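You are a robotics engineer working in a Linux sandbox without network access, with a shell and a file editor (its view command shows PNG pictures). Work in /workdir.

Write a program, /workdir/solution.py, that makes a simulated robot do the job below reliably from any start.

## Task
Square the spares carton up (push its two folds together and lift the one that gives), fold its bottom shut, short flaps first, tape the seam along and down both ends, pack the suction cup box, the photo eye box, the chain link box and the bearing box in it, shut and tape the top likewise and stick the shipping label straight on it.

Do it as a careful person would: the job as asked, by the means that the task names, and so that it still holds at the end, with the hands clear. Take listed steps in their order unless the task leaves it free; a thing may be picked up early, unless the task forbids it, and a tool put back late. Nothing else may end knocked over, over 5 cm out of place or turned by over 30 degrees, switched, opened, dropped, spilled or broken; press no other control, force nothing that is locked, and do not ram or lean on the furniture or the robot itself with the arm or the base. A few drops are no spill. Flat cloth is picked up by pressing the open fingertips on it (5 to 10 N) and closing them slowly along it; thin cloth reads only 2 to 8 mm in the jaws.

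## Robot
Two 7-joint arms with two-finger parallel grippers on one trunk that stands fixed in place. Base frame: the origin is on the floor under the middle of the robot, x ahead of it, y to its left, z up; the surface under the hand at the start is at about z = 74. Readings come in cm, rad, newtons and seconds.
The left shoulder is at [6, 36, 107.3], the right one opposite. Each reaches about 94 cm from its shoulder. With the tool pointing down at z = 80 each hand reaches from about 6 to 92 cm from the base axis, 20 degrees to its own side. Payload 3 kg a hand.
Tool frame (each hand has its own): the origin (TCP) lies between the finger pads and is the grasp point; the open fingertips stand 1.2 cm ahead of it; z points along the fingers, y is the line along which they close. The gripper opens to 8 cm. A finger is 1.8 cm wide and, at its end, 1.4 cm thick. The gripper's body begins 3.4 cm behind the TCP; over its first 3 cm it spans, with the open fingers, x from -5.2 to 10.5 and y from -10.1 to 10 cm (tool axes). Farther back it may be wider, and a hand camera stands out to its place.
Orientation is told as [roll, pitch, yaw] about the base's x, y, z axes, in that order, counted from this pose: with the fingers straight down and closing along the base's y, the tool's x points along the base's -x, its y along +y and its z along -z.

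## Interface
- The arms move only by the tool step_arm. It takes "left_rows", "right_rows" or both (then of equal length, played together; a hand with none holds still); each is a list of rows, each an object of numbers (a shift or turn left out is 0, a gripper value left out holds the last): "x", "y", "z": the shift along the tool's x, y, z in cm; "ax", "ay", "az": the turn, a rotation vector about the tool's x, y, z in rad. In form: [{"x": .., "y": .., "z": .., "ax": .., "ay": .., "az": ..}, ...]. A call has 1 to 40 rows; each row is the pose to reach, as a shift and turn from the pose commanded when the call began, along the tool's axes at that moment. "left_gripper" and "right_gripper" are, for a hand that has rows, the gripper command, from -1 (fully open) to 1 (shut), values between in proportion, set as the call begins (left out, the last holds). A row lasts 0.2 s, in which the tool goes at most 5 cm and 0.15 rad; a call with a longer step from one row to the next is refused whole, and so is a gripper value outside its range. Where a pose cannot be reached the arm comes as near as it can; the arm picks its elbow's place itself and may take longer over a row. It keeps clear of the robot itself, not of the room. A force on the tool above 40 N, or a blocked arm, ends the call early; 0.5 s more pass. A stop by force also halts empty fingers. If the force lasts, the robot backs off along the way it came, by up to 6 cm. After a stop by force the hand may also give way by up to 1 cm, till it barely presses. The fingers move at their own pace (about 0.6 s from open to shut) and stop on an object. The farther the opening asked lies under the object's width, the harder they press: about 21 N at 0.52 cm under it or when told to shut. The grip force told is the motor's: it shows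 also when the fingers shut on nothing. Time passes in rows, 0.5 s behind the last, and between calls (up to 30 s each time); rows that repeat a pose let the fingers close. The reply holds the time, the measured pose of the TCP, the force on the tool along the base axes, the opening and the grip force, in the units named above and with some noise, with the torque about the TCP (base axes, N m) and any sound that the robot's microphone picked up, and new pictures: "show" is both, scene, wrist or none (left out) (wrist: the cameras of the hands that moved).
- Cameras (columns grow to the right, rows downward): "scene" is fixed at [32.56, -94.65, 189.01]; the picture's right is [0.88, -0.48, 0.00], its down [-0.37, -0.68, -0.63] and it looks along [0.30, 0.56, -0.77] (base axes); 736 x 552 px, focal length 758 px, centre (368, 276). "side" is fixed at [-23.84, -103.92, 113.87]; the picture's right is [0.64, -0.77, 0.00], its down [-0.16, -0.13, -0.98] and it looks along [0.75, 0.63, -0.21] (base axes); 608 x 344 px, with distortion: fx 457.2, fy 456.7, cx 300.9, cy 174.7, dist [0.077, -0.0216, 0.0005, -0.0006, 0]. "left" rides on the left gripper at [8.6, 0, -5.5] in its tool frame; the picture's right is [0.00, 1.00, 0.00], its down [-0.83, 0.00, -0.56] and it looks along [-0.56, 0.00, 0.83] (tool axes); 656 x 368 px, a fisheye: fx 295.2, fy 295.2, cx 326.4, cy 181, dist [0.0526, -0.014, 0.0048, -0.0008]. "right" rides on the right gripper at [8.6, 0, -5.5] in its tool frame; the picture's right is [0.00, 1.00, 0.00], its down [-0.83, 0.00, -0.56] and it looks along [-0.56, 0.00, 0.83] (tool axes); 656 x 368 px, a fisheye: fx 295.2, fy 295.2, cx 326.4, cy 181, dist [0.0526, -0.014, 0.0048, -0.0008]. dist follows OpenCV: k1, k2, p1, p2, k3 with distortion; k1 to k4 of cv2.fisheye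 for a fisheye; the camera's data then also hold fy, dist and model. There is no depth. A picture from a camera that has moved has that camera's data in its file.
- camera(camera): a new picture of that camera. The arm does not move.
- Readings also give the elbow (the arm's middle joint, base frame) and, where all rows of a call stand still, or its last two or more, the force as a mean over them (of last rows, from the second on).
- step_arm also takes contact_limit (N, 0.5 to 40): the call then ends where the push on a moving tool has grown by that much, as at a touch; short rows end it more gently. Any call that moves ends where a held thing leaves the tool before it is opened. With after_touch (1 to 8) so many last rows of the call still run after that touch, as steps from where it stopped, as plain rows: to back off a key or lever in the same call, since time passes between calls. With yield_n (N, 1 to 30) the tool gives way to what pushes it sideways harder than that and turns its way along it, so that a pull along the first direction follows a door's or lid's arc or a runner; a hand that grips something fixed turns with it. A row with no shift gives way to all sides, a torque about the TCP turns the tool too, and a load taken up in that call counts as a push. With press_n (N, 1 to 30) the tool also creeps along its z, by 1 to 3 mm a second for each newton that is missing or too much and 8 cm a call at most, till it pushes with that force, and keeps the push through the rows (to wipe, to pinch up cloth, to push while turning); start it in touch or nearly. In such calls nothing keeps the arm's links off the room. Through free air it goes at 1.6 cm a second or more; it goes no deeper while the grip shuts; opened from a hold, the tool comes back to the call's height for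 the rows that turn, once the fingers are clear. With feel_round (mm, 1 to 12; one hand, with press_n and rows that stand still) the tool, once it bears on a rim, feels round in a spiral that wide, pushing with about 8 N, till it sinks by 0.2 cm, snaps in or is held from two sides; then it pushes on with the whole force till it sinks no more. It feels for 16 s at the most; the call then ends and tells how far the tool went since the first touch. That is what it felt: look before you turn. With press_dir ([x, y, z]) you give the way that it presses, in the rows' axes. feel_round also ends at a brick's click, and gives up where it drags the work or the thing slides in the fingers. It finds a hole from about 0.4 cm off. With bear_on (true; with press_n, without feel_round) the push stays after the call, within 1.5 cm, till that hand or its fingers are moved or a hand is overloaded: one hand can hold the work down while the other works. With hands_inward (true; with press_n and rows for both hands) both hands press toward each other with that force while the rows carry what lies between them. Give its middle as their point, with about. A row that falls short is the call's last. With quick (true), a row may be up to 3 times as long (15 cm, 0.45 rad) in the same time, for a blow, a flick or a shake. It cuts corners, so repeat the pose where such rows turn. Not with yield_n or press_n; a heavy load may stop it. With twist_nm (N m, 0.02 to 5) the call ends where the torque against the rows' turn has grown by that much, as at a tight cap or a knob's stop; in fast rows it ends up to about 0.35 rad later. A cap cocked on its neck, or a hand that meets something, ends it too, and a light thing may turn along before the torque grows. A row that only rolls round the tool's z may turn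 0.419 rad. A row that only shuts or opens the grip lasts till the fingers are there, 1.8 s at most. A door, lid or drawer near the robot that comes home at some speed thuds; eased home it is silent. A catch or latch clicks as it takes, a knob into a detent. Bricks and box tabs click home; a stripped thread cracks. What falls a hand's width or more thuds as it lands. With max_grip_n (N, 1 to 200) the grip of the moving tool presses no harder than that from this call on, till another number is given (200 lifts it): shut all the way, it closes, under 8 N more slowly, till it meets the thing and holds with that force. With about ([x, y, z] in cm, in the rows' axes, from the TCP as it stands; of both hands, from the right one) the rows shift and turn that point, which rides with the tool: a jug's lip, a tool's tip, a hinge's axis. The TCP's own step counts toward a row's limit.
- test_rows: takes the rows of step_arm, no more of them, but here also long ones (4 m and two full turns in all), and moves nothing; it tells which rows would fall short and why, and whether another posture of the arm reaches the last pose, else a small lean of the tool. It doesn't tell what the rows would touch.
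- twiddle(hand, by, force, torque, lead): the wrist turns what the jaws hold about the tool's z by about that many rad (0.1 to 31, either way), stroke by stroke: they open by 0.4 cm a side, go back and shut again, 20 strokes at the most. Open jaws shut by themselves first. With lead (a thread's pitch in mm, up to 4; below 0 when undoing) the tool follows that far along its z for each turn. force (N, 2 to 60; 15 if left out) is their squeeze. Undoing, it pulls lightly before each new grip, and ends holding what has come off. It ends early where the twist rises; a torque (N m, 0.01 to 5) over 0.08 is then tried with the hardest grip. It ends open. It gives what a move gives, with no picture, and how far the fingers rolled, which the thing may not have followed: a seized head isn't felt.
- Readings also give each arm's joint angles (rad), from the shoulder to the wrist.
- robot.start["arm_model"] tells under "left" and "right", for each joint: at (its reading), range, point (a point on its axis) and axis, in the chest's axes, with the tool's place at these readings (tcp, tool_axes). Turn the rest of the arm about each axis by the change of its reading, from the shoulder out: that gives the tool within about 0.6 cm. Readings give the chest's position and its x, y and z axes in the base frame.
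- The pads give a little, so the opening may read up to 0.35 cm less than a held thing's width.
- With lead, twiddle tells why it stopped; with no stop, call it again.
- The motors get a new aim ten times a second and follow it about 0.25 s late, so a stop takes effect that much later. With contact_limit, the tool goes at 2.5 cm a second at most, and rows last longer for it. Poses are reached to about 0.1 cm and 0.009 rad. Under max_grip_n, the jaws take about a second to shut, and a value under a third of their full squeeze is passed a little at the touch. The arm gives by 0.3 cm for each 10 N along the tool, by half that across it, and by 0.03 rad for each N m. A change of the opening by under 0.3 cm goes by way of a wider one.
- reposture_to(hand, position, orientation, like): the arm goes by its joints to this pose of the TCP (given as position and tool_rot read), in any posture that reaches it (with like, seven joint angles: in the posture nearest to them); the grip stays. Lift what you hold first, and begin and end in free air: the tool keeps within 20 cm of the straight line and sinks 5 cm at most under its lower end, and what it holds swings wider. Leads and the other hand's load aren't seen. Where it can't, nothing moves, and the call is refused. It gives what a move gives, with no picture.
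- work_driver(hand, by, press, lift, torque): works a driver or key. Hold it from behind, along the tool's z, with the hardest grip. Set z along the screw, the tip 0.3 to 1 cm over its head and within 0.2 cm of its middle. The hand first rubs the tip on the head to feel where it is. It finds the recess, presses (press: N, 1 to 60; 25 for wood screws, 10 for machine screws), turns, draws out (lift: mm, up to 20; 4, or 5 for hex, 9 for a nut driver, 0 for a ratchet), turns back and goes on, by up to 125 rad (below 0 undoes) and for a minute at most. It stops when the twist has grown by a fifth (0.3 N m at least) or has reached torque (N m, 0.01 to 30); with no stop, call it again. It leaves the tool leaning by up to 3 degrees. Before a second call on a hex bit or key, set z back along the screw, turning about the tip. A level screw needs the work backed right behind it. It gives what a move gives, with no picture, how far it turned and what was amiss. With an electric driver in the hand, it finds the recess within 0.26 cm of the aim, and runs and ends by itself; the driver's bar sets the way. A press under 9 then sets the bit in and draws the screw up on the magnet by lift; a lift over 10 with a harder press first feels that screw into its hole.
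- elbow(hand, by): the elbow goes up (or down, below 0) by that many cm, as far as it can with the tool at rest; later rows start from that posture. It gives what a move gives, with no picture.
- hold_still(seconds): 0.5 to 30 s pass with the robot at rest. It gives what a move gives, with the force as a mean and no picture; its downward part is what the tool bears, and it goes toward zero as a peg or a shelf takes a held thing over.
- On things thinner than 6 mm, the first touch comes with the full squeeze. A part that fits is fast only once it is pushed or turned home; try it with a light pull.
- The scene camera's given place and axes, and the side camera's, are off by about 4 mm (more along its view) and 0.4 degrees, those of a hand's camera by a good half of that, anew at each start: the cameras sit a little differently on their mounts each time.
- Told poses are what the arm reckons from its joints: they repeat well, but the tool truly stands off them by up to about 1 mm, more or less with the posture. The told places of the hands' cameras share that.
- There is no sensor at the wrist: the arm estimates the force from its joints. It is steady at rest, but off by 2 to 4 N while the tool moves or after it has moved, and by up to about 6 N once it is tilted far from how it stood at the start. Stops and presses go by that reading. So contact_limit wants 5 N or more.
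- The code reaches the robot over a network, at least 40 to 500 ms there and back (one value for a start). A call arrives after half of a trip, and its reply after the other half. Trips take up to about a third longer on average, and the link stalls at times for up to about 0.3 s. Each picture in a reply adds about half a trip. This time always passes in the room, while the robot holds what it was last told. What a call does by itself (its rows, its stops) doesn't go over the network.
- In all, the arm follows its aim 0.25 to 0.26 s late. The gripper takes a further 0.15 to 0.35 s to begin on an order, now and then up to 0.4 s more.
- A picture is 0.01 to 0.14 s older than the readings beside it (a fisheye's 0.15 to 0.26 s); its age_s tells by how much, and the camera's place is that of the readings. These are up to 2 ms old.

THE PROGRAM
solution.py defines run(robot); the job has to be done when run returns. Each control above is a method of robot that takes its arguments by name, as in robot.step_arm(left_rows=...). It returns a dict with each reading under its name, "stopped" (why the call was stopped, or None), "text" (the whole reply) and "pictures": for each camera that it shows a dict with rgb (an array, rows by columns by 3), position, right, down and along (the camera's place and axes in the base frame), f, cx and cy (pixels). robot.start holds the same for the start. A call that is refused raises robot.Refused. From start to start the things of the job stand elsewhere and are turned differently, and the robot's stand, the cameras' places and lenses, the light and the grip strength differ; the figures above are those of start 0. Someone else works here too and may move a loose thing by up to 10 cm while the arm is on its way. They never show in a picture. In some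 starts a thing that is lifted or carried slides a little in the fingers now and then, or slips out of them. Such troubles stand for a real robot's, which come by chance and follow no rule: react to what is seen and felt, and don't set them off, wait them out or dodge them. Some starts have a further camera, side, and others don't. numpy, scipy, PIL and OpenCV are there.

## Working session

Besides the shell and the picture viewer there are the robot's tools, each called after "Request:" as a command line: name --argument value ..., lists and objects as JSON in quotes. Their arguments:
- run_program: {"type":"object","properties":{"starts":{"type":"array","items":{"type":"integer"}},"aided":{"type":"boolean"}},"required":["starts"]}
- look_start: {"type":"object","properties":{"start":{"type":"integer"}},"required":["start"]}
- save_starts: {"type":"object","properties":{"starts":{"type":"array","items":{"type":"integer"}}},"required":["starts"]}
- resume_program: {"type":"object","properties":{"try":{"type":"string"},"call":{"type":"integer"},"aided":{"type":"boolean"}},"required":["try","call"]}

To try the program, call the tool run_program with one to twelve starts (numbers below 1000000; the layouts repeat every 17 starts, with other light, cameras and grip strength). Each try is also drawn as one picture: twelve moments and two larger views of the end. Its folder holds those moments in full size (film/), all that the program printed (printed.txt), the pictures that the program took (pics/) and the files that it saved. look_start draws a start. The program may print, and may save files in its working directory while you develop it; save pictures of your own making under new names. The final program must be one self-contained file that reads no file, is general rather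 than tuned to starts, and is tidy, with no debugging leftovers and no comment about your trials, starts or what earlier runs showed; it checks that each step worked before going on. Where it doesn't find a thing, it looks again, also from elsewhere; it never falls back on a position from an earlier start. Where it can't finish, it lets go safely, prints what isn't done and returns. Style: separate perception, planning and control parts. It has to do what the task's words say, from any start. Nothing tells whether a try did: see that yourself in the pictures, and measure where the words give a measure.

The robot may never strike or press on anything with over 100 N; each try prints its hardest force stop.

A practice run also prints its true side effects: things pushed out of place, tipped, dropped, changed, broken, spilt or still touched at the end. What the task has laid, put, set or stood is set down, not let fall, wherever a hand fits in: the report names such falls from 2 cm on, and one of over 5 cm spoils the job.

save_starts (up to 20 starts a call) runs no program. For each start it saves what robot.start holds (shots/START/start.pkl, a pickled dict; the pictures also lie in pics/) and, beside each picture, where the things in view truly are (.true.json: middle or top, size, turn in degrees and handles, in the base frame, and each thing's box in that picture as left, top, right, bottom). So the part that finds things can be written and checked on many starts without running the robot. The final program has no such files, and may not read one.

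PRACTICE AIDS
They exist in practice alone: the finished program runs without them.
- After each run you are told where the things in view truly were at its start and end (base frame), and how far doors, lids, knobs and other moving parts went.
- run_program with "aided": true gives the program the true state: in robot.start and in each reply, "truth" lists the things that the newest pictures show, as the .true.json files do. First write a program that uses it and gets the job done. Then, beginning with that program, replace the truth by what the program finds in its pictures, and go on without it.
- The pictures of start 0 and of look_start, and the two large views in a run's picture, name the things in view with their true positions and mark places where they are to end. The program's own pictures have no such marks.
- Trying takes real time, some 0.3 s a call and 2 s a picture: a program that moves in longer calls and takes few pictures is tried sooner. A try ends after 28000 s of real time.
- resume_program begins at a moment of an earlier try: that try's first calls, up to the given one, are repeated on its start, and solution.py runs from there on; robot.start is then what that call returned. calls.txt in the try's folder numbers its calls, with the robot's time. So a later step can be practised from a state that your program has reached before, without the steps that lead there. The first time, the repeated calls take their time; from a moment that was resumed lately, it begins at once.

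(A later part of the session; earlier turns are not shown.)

```bash
cd /workdir; ls; wc -l src/*.py; cp -r src /tmp/src_ctx14_start; cat src/9_job.py
```

```text
dev
pics
runs
shots
solution.py
src
start0
    28 src/0_head.py
   158 src/1_geometry.py
   288 src/2_things.py
   138 src/3_arm.py
    91 src/4_camera.py
   109 src/5a_fitting.py
   177 src/5b_finding.py
   509 src/6_routines.py
   503 src/7_places.py
   168 src/8_control.py
   515 src/9_job.py
  2684 total


# ===================================================================== the job

TRIES = 4
CLEAR_Z = 104.0         # above all things of the job
SURVEY = {LEFT: [((72, 12), 180), ((70, 8), 235), ((70, 8), 100)],          # places on the bench, and from which side
          RIGHT: [((78, -56), 180), ((72, -30), 180), ((72, -30), 270), ((72, -30), 110)]}


class Job:
    def __init__(self, robot):
        self.arms = Arms(robot)
        self.world = self.layout = None
        self.gun_grip = GUN_GRIP
        self.gun_place = None       # where the gun was taken from, till it is back

    def steps(self):
        def bottom(carton):
            return to_shut(carton, self.layout.folding, self.layout.taping)

        def top(carton):
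            return to_shut(carton, self.layout.packing, self.layout.sealing)

        return [("finding the things", self.survey),
                ("clearing room for the carton", self.clear_room),
                ("squaring the carton up", lambda: self.work(lambda carton: to_square(carton, self.layout))),
                ("folding the bottom", partial(self.work, bottom)),
                ("taping the bottom", partial(self.tape, bottom)),
                ("turning the carton over", self.open_for_packing),
                *((f"packing the {spare.name}", partial(self.pack, spare)) for spare in SPARES),
                ("folding the top", partial(self.work, top)),
                ("taping the top", partial(self.tape, top)),
                ("sticking the label on", self.stick_label)]

    # ------------------------------------------------------------------ moving

    def obstacles(self):
        return self.world.obstacles() if self.world else [Block(at(100, 0, BENCH_Z), (50, 100, 12))]

    def go(self, paths, postures=None):
        """Takes hands to the starts of their paths, in postures that suit them; an empty hand makes way if need be."""
        arms, obstacles = self.arms, self.obstacles()
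        empty = [hand for hand in HANDS if OTHER[hand] in paths and arms.loads[hand] is None]
        for goals in [postures] if postures else start_postures(paths):
            for making_way in (None, None, *empty):
                if making_way is not None:
                    arms.travel(making_way, REST[making_way], best_posture(making_way, [REST[making_way]])[0], obstacles)
                waiting = sorted((hand for hand in paths if arms.aims[hand] is not paths[hand][0]), key=lambda hand: hand == making_way)
                if all([arms.travel(hand, paths[hand][0], goals[hand], obstacles) for hand in waiting]):
                    return
        raise Trouble("the arms find no way to the work")

    def rest(self, *hands):
        self.go({hand: [REST[hand]] for hand in hands})

    def go_to_start(self, routine):
        hands = routine[0].waypoints[0].poses()
        idle = [hand for hand in HANDS if hand not in hands and self.arms.loads[hand] is None]
        if idle and in_the_way(self.arms.balls(idle[0]), routine):
            self.rest(*idle)
        self.go({hand: path_of(hand, routine) for hand in hands})
        self.arms.play(routine[0])

    def perform(self, routine):
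        for step in routine:
            self.arms.play(step)

    def close_in(self, plan, look):
        """Goes to the start of a routine and looks from there, till the thing is where it was planned for."""
        routine = plan()
        for _ in range(TRIES):
            self.go_to_start(routine)
            look(self.arms.pictures(routine[0].waypoints[0].poses()))
            routine = plan()
            if all(self.arms.aims[hand].distance(pose) < 2 and self.arms.aims[hand].angle(pose) < 10
                   for hand, pose in routine[0].waypoints[0].poses().items()):
                return routine
        raise Trouble("the thing does not stay in its place")

    @contextmanager
    def attempt(self):
        """After a trouble the hands come clear of the work, so that it can be looked at and tried again."""
        try:
            yield
        except Trouble as trouble:
            self.note(trouble)
            self.back_off()

    def note(self, trouble):
        print(f"Trying again: {trouble}")

    def back_off(self):
        """Sets down what was just picked up and lifts the hands; they keep what they have carried away."""
        arms = self.arms
        with suppress(Trouble):
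            arms.retrace()
        for hand in (hand for hand in HANDS if arms.loads[hand] is None):
            with suppress(Trouble):
                arms.play(stroke(Waypoint(**{hand: arms.aims[hand]}), gap=min(WIDE_OPEN, arms.gap(hand) + 1.5), dwell=0.6))
        for hand in (hand for hand in HANDS if arms.aims[hand].p[2] < CLEAR_Z):
            with suppress(Trouble):
                arms.play(stroke(Waypoint(**{hand: (arms.aims[hand] @ at(z=-3)).raised(min(CLEAR_Z - arms.aims[hand].p[2], 22))})))

    def give_up(self):
        """Lowers what the hands still carry over the bench till it touches, and lets go."""
        for hand, aim in self.arms.aims.items():
            if self.arms.loads[hand] is not None:
                over = self.world.bench.well_over(aim)
                with suppress(Trouble):
                    self.arms.play(stroke(*(Waypoint(**{hand: over.raised(up)}) for up in (0, BENCH_Z + 3 - aim.p[2])), limit=TOUCH / 2))
                self.arms.emptied(hand)
        self.back_off()

    # ----------------------------------------------------------------- looking

    def view(self, target, azimuths, distance=42, slant=30):
        """Pictures of a point, by hand from these sides."""
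        poses = {hand: reachable_view(hand, target, azimuth, distance, slant, self.obstacles()) for hand, azimuth in azimuths.items()}
        poses = {hand: [pose or REST[hand]] for hand, pose in poses.items()}
        self.go(poses)
        return self.arms.pictures(poses)

    def view_bench(self, count=None, turn=0, distance=48):
        pictures = []
        for hand, views in SURVEY.items():
            self.rest(OTHER[hand])
            for place, azimuth in views[:count]:
                pictures += self.view(np.r_[place, BENCH_Z], {hand: azimuth + turn}, distance, 20)
        return pictures

    def search(self, find, pictures=()):
        """What `find` sees in these pictures or, failing that, from other places."""
        found = find(pictures) if pictures else None
        found = found or find(self.view_bench(count=2)) or find(self.view_bench(turn=30, distance=38))
        if found is None:
            raise Trouble("a thing is not to be seen")
        return found

    def survey(self):
        pictures = self.view_bench()
        self.arms.mountings, self.world = calibrated(pictures, self.search(find_world, pictures))
        self.layout = Layout(self.world)

    def look_at_carton(self, *guesses):
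        guess = guesses[0]
        pictures = self.view(guess.pose.p, {LEFT: guess.pose.yaw + 115, RIGHT: guess.pose.yaw - 115}, slant=35)
        self.world.carton = self.search(lambda pictures: find_carton(pictures, self.world, guesses), pictures)
        return pictures

    def tracked_carton(self, pictures, *in_front):
        world = self.world
        around = world.solids(without=[world.carton]) + [block for thing in in_front for block in thing.solids()]
        return track_carton(pictures, world.carton, around)

    def confirm_carton(self, pictures):
        if seen := self.tracked_carton(pictures):
            self.world.carton = seen
        else:
            self.look_at_carton(self.world.carton)

    def look_into_carton(self, spare):
        """The box as it lies in the carton, or None."""
        world, pictures = self.world, []
        for hand, side, slant in ((LEFT, 180, 8), (RIGHT, -90, 20)):
            pictures += self.view(world.carton.pose.p, {hand: world.carton.pose.yaw + side}, 36, slant)
            self.confirm_carton(pictures)
            if inside := find_packed(pictures, world.carton, spare):
                return inside
        return None

    def look_at_box(self, spare, pictures=()):
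        self.world.boxes[spare] = self.search(lambda pictures: find_box(pictures, self.world, spare), pictures)

    def look_at_gun(self, near):
        target = np.r_[max(near.p[0], self.world.bench.front + 12), near.p[1], BENCH_Z]
        pictures = [picture for azimuth in (130, 210) for picture in self.view(target, {RIGHT: azimuth}, 42, 20)]
        self.world.gun = self.search(lambda pictures: find_gun(pictures, self.world), pictures)

    def look_at_feeder(self, pictures=()):
        self.world.feeder = self.search(lambda pictures: find_feeder(pictures, self.world), pictures)

    # ------------------------------------------------------------------ carton

    def work(self, next_move):
        """Does what the carton needs next and looks at it again, till it needs nothing more."""
        def plan():
            move = next_move(self.world.carton)
            if move is None:
                raise Trouble("the carton has changed")
            return move[0]

        for _ in range(2 * TRIES + 1):
            if next_move(self.world.carton) is None:
                return
            result = self.world.carton
            with self.attempt():
                routine = self.close_in(plan, self.confirm_carton)
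                result = next_move(self.world.carton)[1]
                self.perform(routine)
            before, self.world.carton = self.world.carton, result
            self.look_at_carton(result, before)
        raise Trouble("the carton does not come out as it should")

    def open_for_packing(self):
        self.work(lambda carton: to_receive(carton, self.layout))

    # ------------------------------------------------------------------- boxes

    def clear_room(self):
        """Boxes that the flat carton hems in get their turn once it has been drawn near."""
        self.arrange_boxes()
        self.work(lambda carton: to_draw_near(carton, self.layout))
        self.arrange_boxes()

    def arrange_boxes(self):
        boxes = self.world.boxes
        for _ in range(TRIES * len(SPARES)):
            misplaced = [spare for spare in boxes if not well_placed(self.world, self.layout, spare, boxes[spare])]
            misplaced.sort(key=lambda spare: -boxes[spare].pose.p[1])
            if not any(map(self.shift, misplaced)) and not any(map(self.slide, misplaced)):
                return

    def approach_box(self, spare, routine, within):
        """Goes to the start of a routine and gives the box as it is seen from there."""
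        planned = self.world.boxes[spare]
        self.go_to_start(routine)
        self.look_at_box(spare, self.arms.pictures(routine[0].waypoints[0].poses()))
        box = self.world.boxes[spare] = self.world.boxes[spare].turned_like(planned)
        if box.pose.distance(planned.pose) > within or box.pose.angle(planned.pose) > 10 or norm(np.subtract(box.size, planned.size)) > 0.4:
            raise Trouble(f"the {spare.name} has been moved")
        self.go_to_start(routine)
        return box

    def take(self, spare, grasp, onward):
        box = self.approach_box(spare, taking_box(self.world.boxes[spare], grasp) + onward, 1.2)
        self.perform(taking_box(box, grasp))
        return box

    def shift(self, spare):
        """Moves a box to a better place; tells whether there was a way to try."""
        plan = shifting_plan(self.world, self.layout, spare)
        if plan is None:
            return False
        grasp, place = plan
        route = carrying_route(self.world, spare, grasp, place)
        carrying, setting = carrying_box(grasp, route), setting_box(grasp, route[-1], [place.moved(up=1.5), place.moved(up=0.15)])
        with self.attempt():
            self.take(spare, grasp, carrying + setting)
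            self.perform(carrying)
            self.set_down(setting, 2.4)
            self.world.boxes[spare] = place
        self.look_at_box(spare, self.arms.pictures([grasp.hand]))
        return True

    def set_down(self, routine, short_by):
        """A box that touches just short of its place is let go there."""
        *lowering, release, leaving, lifting = routine
        (hand, goal), = release.waypoints[0].poses().items()
        try:
            self.perform(lowering)
        except Trouble:
            if self.arms.pose(hand).distance(goal) > short_by:
                raise
            release = release._replace(waypoints=[Waypoint(**{hand: self.arms.pose(hand)})])
        self.perform([release, leaving, lifting])

    def slide(self, spare):
        """Draws a box to where it can be grasped; tells whether there was a way to try."""
        routine = sliding_plan(self.world, spare)
        if routine is None:
            return False
        with self.attempt():
            self.approach_box(spare, routine, 0.8)
            self.perform(routine)
        self.look_at_box(spare, self.arms.pictures(routine[0].waypoints[0].poses()))
        return True

    def pack(self, spare):
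        world = self.world
        for _ in range(2 * TRIES):
            self.open_for_packing()
            grasp = packing_grasp(world, world.carton, spare, world.boxes[spare])
            if grasp is None:
                if not (self.shift(spare) or self.slide(spare)):
                    self.work(lambda carton: to_stand(carton, self.layout.aside, carrying=carrying_by_flaps))
                    self.arrange_boxes()
                continue
            with self.attempt():
                self.put_in(spare, grasp)
            if inside := self.look_into_carton(spare):
                world.packed[spare] = inside
                del world.boxes[spare]
                return
            self.look_at_box(spare)
        raise Trouble(f"the {spare.name} does not get into the carton")

    def put_in(self, spare, grasp):
        world, arms = self.world, self.arms

        def descent(grasp):
            return descent_into(world.carton, world.packed.values(), world.boxes[spare], grasp, SLOTS[spare])

        route = carrying_route(world, spare, grasp, descent(grasp)[0], LIFTS[-1:])
        box = self.take(spare, grasp, carrying_box(grasp, route) + setting_box(grasp, route[-1], descent(grasp)))
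        self.perform(carrying_box(grasp, route))
        planned = replace(box, pose=arms.pose(LEFT) @ grasp.tool.inverse())
        pictures = self.view(planned.pose.raised(-4).p, {RIGHT: world.carton.pose.yaw - 110}, 32, 68)
        seen = find_held(pictures, planned, arms.pose(LEFT))
        if seen is None or seen.pose.distance(planned.pose) > 1.5 or seen.pose.angle(planned.pose) > 15:
            raise Trouble(f"the {spare.name} sits badly in the fingers")
        world.carton = self.tracked_carton(pictures + arms.pictures([LEFT]), seen) or world.carton
        held = grasp._replace(tool=seen.pose.inverse() @ arms.pose(LEFT))
        self.set_down(setting_box(held, route[-1], descent(held)), 1.5)

    # -------------------------------------------------------------------- tape

    def tape(self, shutting):
        for _ in range(2 * TRIES):
            self.ready_gun()
            self.work(shutting)
            with self.attempt():
                self.take_gun()
                self.use_gun()
            self.return_gun()
            if self.seam_is_taped():
                self.tidy_gun()
                return
        raise Trouble("the tape does not cover the seam and both its ends")

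    def seam_is_taped(self):
        world = self.world
        pictures = self.look_at_carton(replace(world.carton, flaps=SHUT), replace(world.carton, flaps=FOLDED))
        if world.carton.flaps == SHUT and not is_taped(pictures, world.carton):
            pictures += self.view(world.carton.pose.p, {LEFT: world.carton.pose.yaw + 90, RIGHT: world.carton.pose.yaw - 90}, 34, 45)
        return is_taped(pictures, world.carton)

    def ready_gun(self):
        """Sees to it that the gun lies as it can be taken; the carton makes way if need be."""
        world = self.world
        for _ in range(2 * TRIES):
            if can_be_taken(world):
                return
            if routine := to_lay_ready(world):
                with self.attempt():
                    self.go_to_start(routine)
                    self.perform(routine)
                self.look_at_gun(self.arms.pose(*routine[0].waypoints[0].poses()))
                self.look_at_carton(world.carton)
            else:
                self.work(lambda carton: to_make_way(carton, self.layout, world.gun))
                self.look_at_gun(world.gun.pose)
        raise Trouble("the tape gun lies where it cannot be taken")

    def take_gun(self):
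        world = self.world
        self.look_at_gun(world.gun.pose)
        if not can_be_taken(world):
            raise Trouble("the tape gun has been moved")
        *gripping, lifting = routine = taking_gun(world.gun)
        self.go_to_start(routine)
        self.perform(gripping)
        self.gun_place = self.gun_place or world.gun
        self.arms.play(lifting)
        world.gun, self.gun_grip = None, GUN_GRIP
        self.arms.loads[RIGHT] = balls_of(Gun(GUN_GRIP.inverse()).blocks()) + (0, 0, 0, 1.5)

    def carry_gun(self, route, last_posture):
        arms = self.arms
        if last_posture is None:
            raise Trouble("the arm does not reach there with the tape gun")
        for joints in postures_along(RIGHT, arms.joints(RIGHT), route, last_posture, arms.carried(RIGHT), self.obstacles()):
            self.go({RIGHT: [forward(RIGHT, joints)[0]]}, {RIGHT: joints})
        self.go({RIGHT: route[-1:]}, {RIGHT: last_posture})

    def return_gun(self):
        for _ in range(TRIES):
            if self.arms.loads[RIGHT] is None:
                self.look_at_gun(self.arms.pose(RIGHT) @ GUN_GRIP.inverse() if self.world.gun is None else self.world.gun.pose)
                if self.gun_place is not None and is_at(self.world.gun, self.gun_place):
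                    self.gun_place = None
                return
            routine = returning_gun(self.gun_place, self.gun_grip)
            route = route_from_seam(self.gun_place, self.world.carton, self.gun_grip)
            with self.attempt():
                self.carry_gun(route, best_posture(RIGHT, path_of(RIGHT, routine))[0])
                self.perform(routine)
        raise Trouble("the tape gun cannot be put back")

    def tidy_gun(self):
        for _ in range(TRIES):
            if self.gun_place is None:
                return
            self.ready_gun()
            with self.attempt():
                self.take_gun()
            self.return_gun()
        raise Trouble("the tape gun does not lie in its place")

    def use_gun(self):
        world, arms = self.world, self.arms
        ready = roller_at(world.carton, GUN_GRIP, *BEFORE_TAPING)
        self.carry_gun(route_to_seam(arms.aims[RIGHT], world.carton, GUN_GRIP), nearest_posture(RIGHT, ready.right, TAPING_POSTURE))
        pictures = self.view(ready.load.pose.p, {LEFT: 170}, 38, 60)
        self.go_to_start(holding_shut(world.carton))
        pictures += arms.pictures([LEFT])
        gun = find_held(pictures, Gun(arms.pose(RIGHT) @ GUN_GRIP.inverse()), arms.pose(RIGHT))
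        if gun is not None:
            self.gun_grip = gun.pose.inverse() @ ready.right
        if gun is None or not is_at(gun, ready.load, 4.0):
            raise Trouble("the tape gun sits badly in the fingers")
        carton = self.tracked_carton(pictures, gun)
        if carton is None:
            raise Trouble("the carton has been moved")
        self.perform(holding_shut(carton))
        world.carton = replace(carton, flaps=SHUT)
        self.run_tape(world.carton, self.gun_grip)

    def run_tape(self, carton, held):
        """One strip: up the right end, along the seam and down the left end, the left hand holding the carton."""
        arms, (_, along, up) = self.arms, carton.pose.R.T

        def roll(*stations, speed=3.0):
            nonlocal station
            waypoints = []
            for goal in np.array(stations):
                count = max(norm((goal - station)[:2]) / (speed * Arms.ROW_TIME), abs(goal - station)[2] / 4)
                waypoints += [roller_at(carton, held, *mix(station, goal, share)) for share in shares(count)]
                station = goal
            arms.play(stroke(*waypoints, speed=20, holds=Gun.GRIP_WIDTH))

        def press(deepest, count, direction, push):
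            nonlocal station
            stations = np.linspace(station, deepest, count)
            station = stations[arms.feel([roller_at(carton, held, *each) for each in stations], direction, push)]
            return station

        station = BEFORE_TAPING
        roll((-13.6, -4.2, -58))
        wall = press((-10.6, -3.8, -58), 13, -along, 4.8)[0]
        roll((wall, 1.1, -58), (wall - 1.3, -0.7, -58), speed=1.5)
        roll((wall - 1.1, 1.6, -30), (-10.2, 2.1, 7))
        top = press((-10.2, 0.3, 7), 13, up, 8)[1]
        roll((-4, top, 7), speed=2)
        arms.play(stroke(on_seam(carton, 5, 25, 10), speed=8))
        self.rest(LEFT)
        arms.lower_elbow(RIGHT, 20)
        roll((10.8, top, 7), (10.8, top + 0.7, 9), (12.9, top + 0.6, 70), (13.4, -0.6, 85))
        self.go({LEFT: [on_seam(carton, 0, 15, up).left for up in (12, 0)]})
        self.perform([stroke(on_seam(carton, 0, 15, 0.2), speed=7), hold_down(on_seam(carton, 0, 15, 0), 22)])
        wall = press((11.1, -0.6, 85), 16, along, 7)[0]
        roll((wall, -4.7, 85), (wall + 0.6, -4.7, 85), speed=1.5)
        arms.play(stroke(on_seam(carton, 0, 15, 12)))
        self.rest(LEFT)
        roll((17, -4.5, 60), AFTER_TAPING[0], speed=4)

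    # ------------------------------------------------------------------- label

    def stick_label(self):
        world = self.world
        for _ in range(TRIES):
            self.work(lambda carton: to_stand(carton, self.layout.labelling))
            hand = label_hand(world.feeder)
            with self.attempt():
                self.take_label(hand)
            for _ in range(TRIES):
                if self.arms.loads[hand] is not None:
                    with self.attempt():
                        self.lay_label(hand)
            if label := self.label_on_lid():
                break
        else:
            raise Trouble("the label does not get onto the carton")
        with self.attempt():
            self.go_to_start(dabbing_label(label.pose))
            self.perform(dabbing_label(label.pose))
        label = self.label_on_lid()
        if label is None or not is_at(label, Label(label_place(world.carton))):
            raise Trouble("the label does not lie straight on the carton")

    def take_label(self, hand):
        from_above = self.view(self.world.feeder.pose.p, {hand: 180}, 32, 25)
        self.look_at_feeder(from_above)
        self.perform(self.close_in(lambda: taking_label(hand, self.world.feeder), lambda pictures: self.look_at_feeder(from_above + pictures)))
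        self.arms.loads[hand] = ball_row((0, 0, 3), (0, 0, 7), 5.0, 2)

    def lay_label(self, hand):
        world = self.world
        place = label_place(world.carton, hand)
        self.go_to_start(laying_label(hand, place))
        pictures = self.arms.pictures([OTHER[hand]])
        planned = Label(place @ LABEL_PINCH @ at(5.1))
        seen = find_held(pictures, planned, place @ LABEL_PINCH @ at(axes=rx(-90))) or planned
        world.carton = self.tracked_carton(pictures, seen) or world.carton
        self.perform(laying_label(hand, label_place(world.carton, hand), planned.pose.inverse() @ seen.pose))

    def label_on_lid(self):
        place = label_place(self.world.carton)
        pictures = self.view(place.p, {RIGHT: place.heading}, 30, 10)
        self.confirm_carton(pictures)
        return find_label(pictures, label_place(self.world.carton))


def run(robot):
    job = Job(robot)
    steps = job.steps()
    for number, (_, step) in enumerate(steps):
        try:
            step()
        except (Trouble, robot.Refused) as trouble:
            job.give_up()
            print(f"Stopped: {trouble}. Not done: {', '.join(name for name, _ in steps[number:])}.")
            break
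    with suppress(Trouble):
        job.rest(*HANDS)
```

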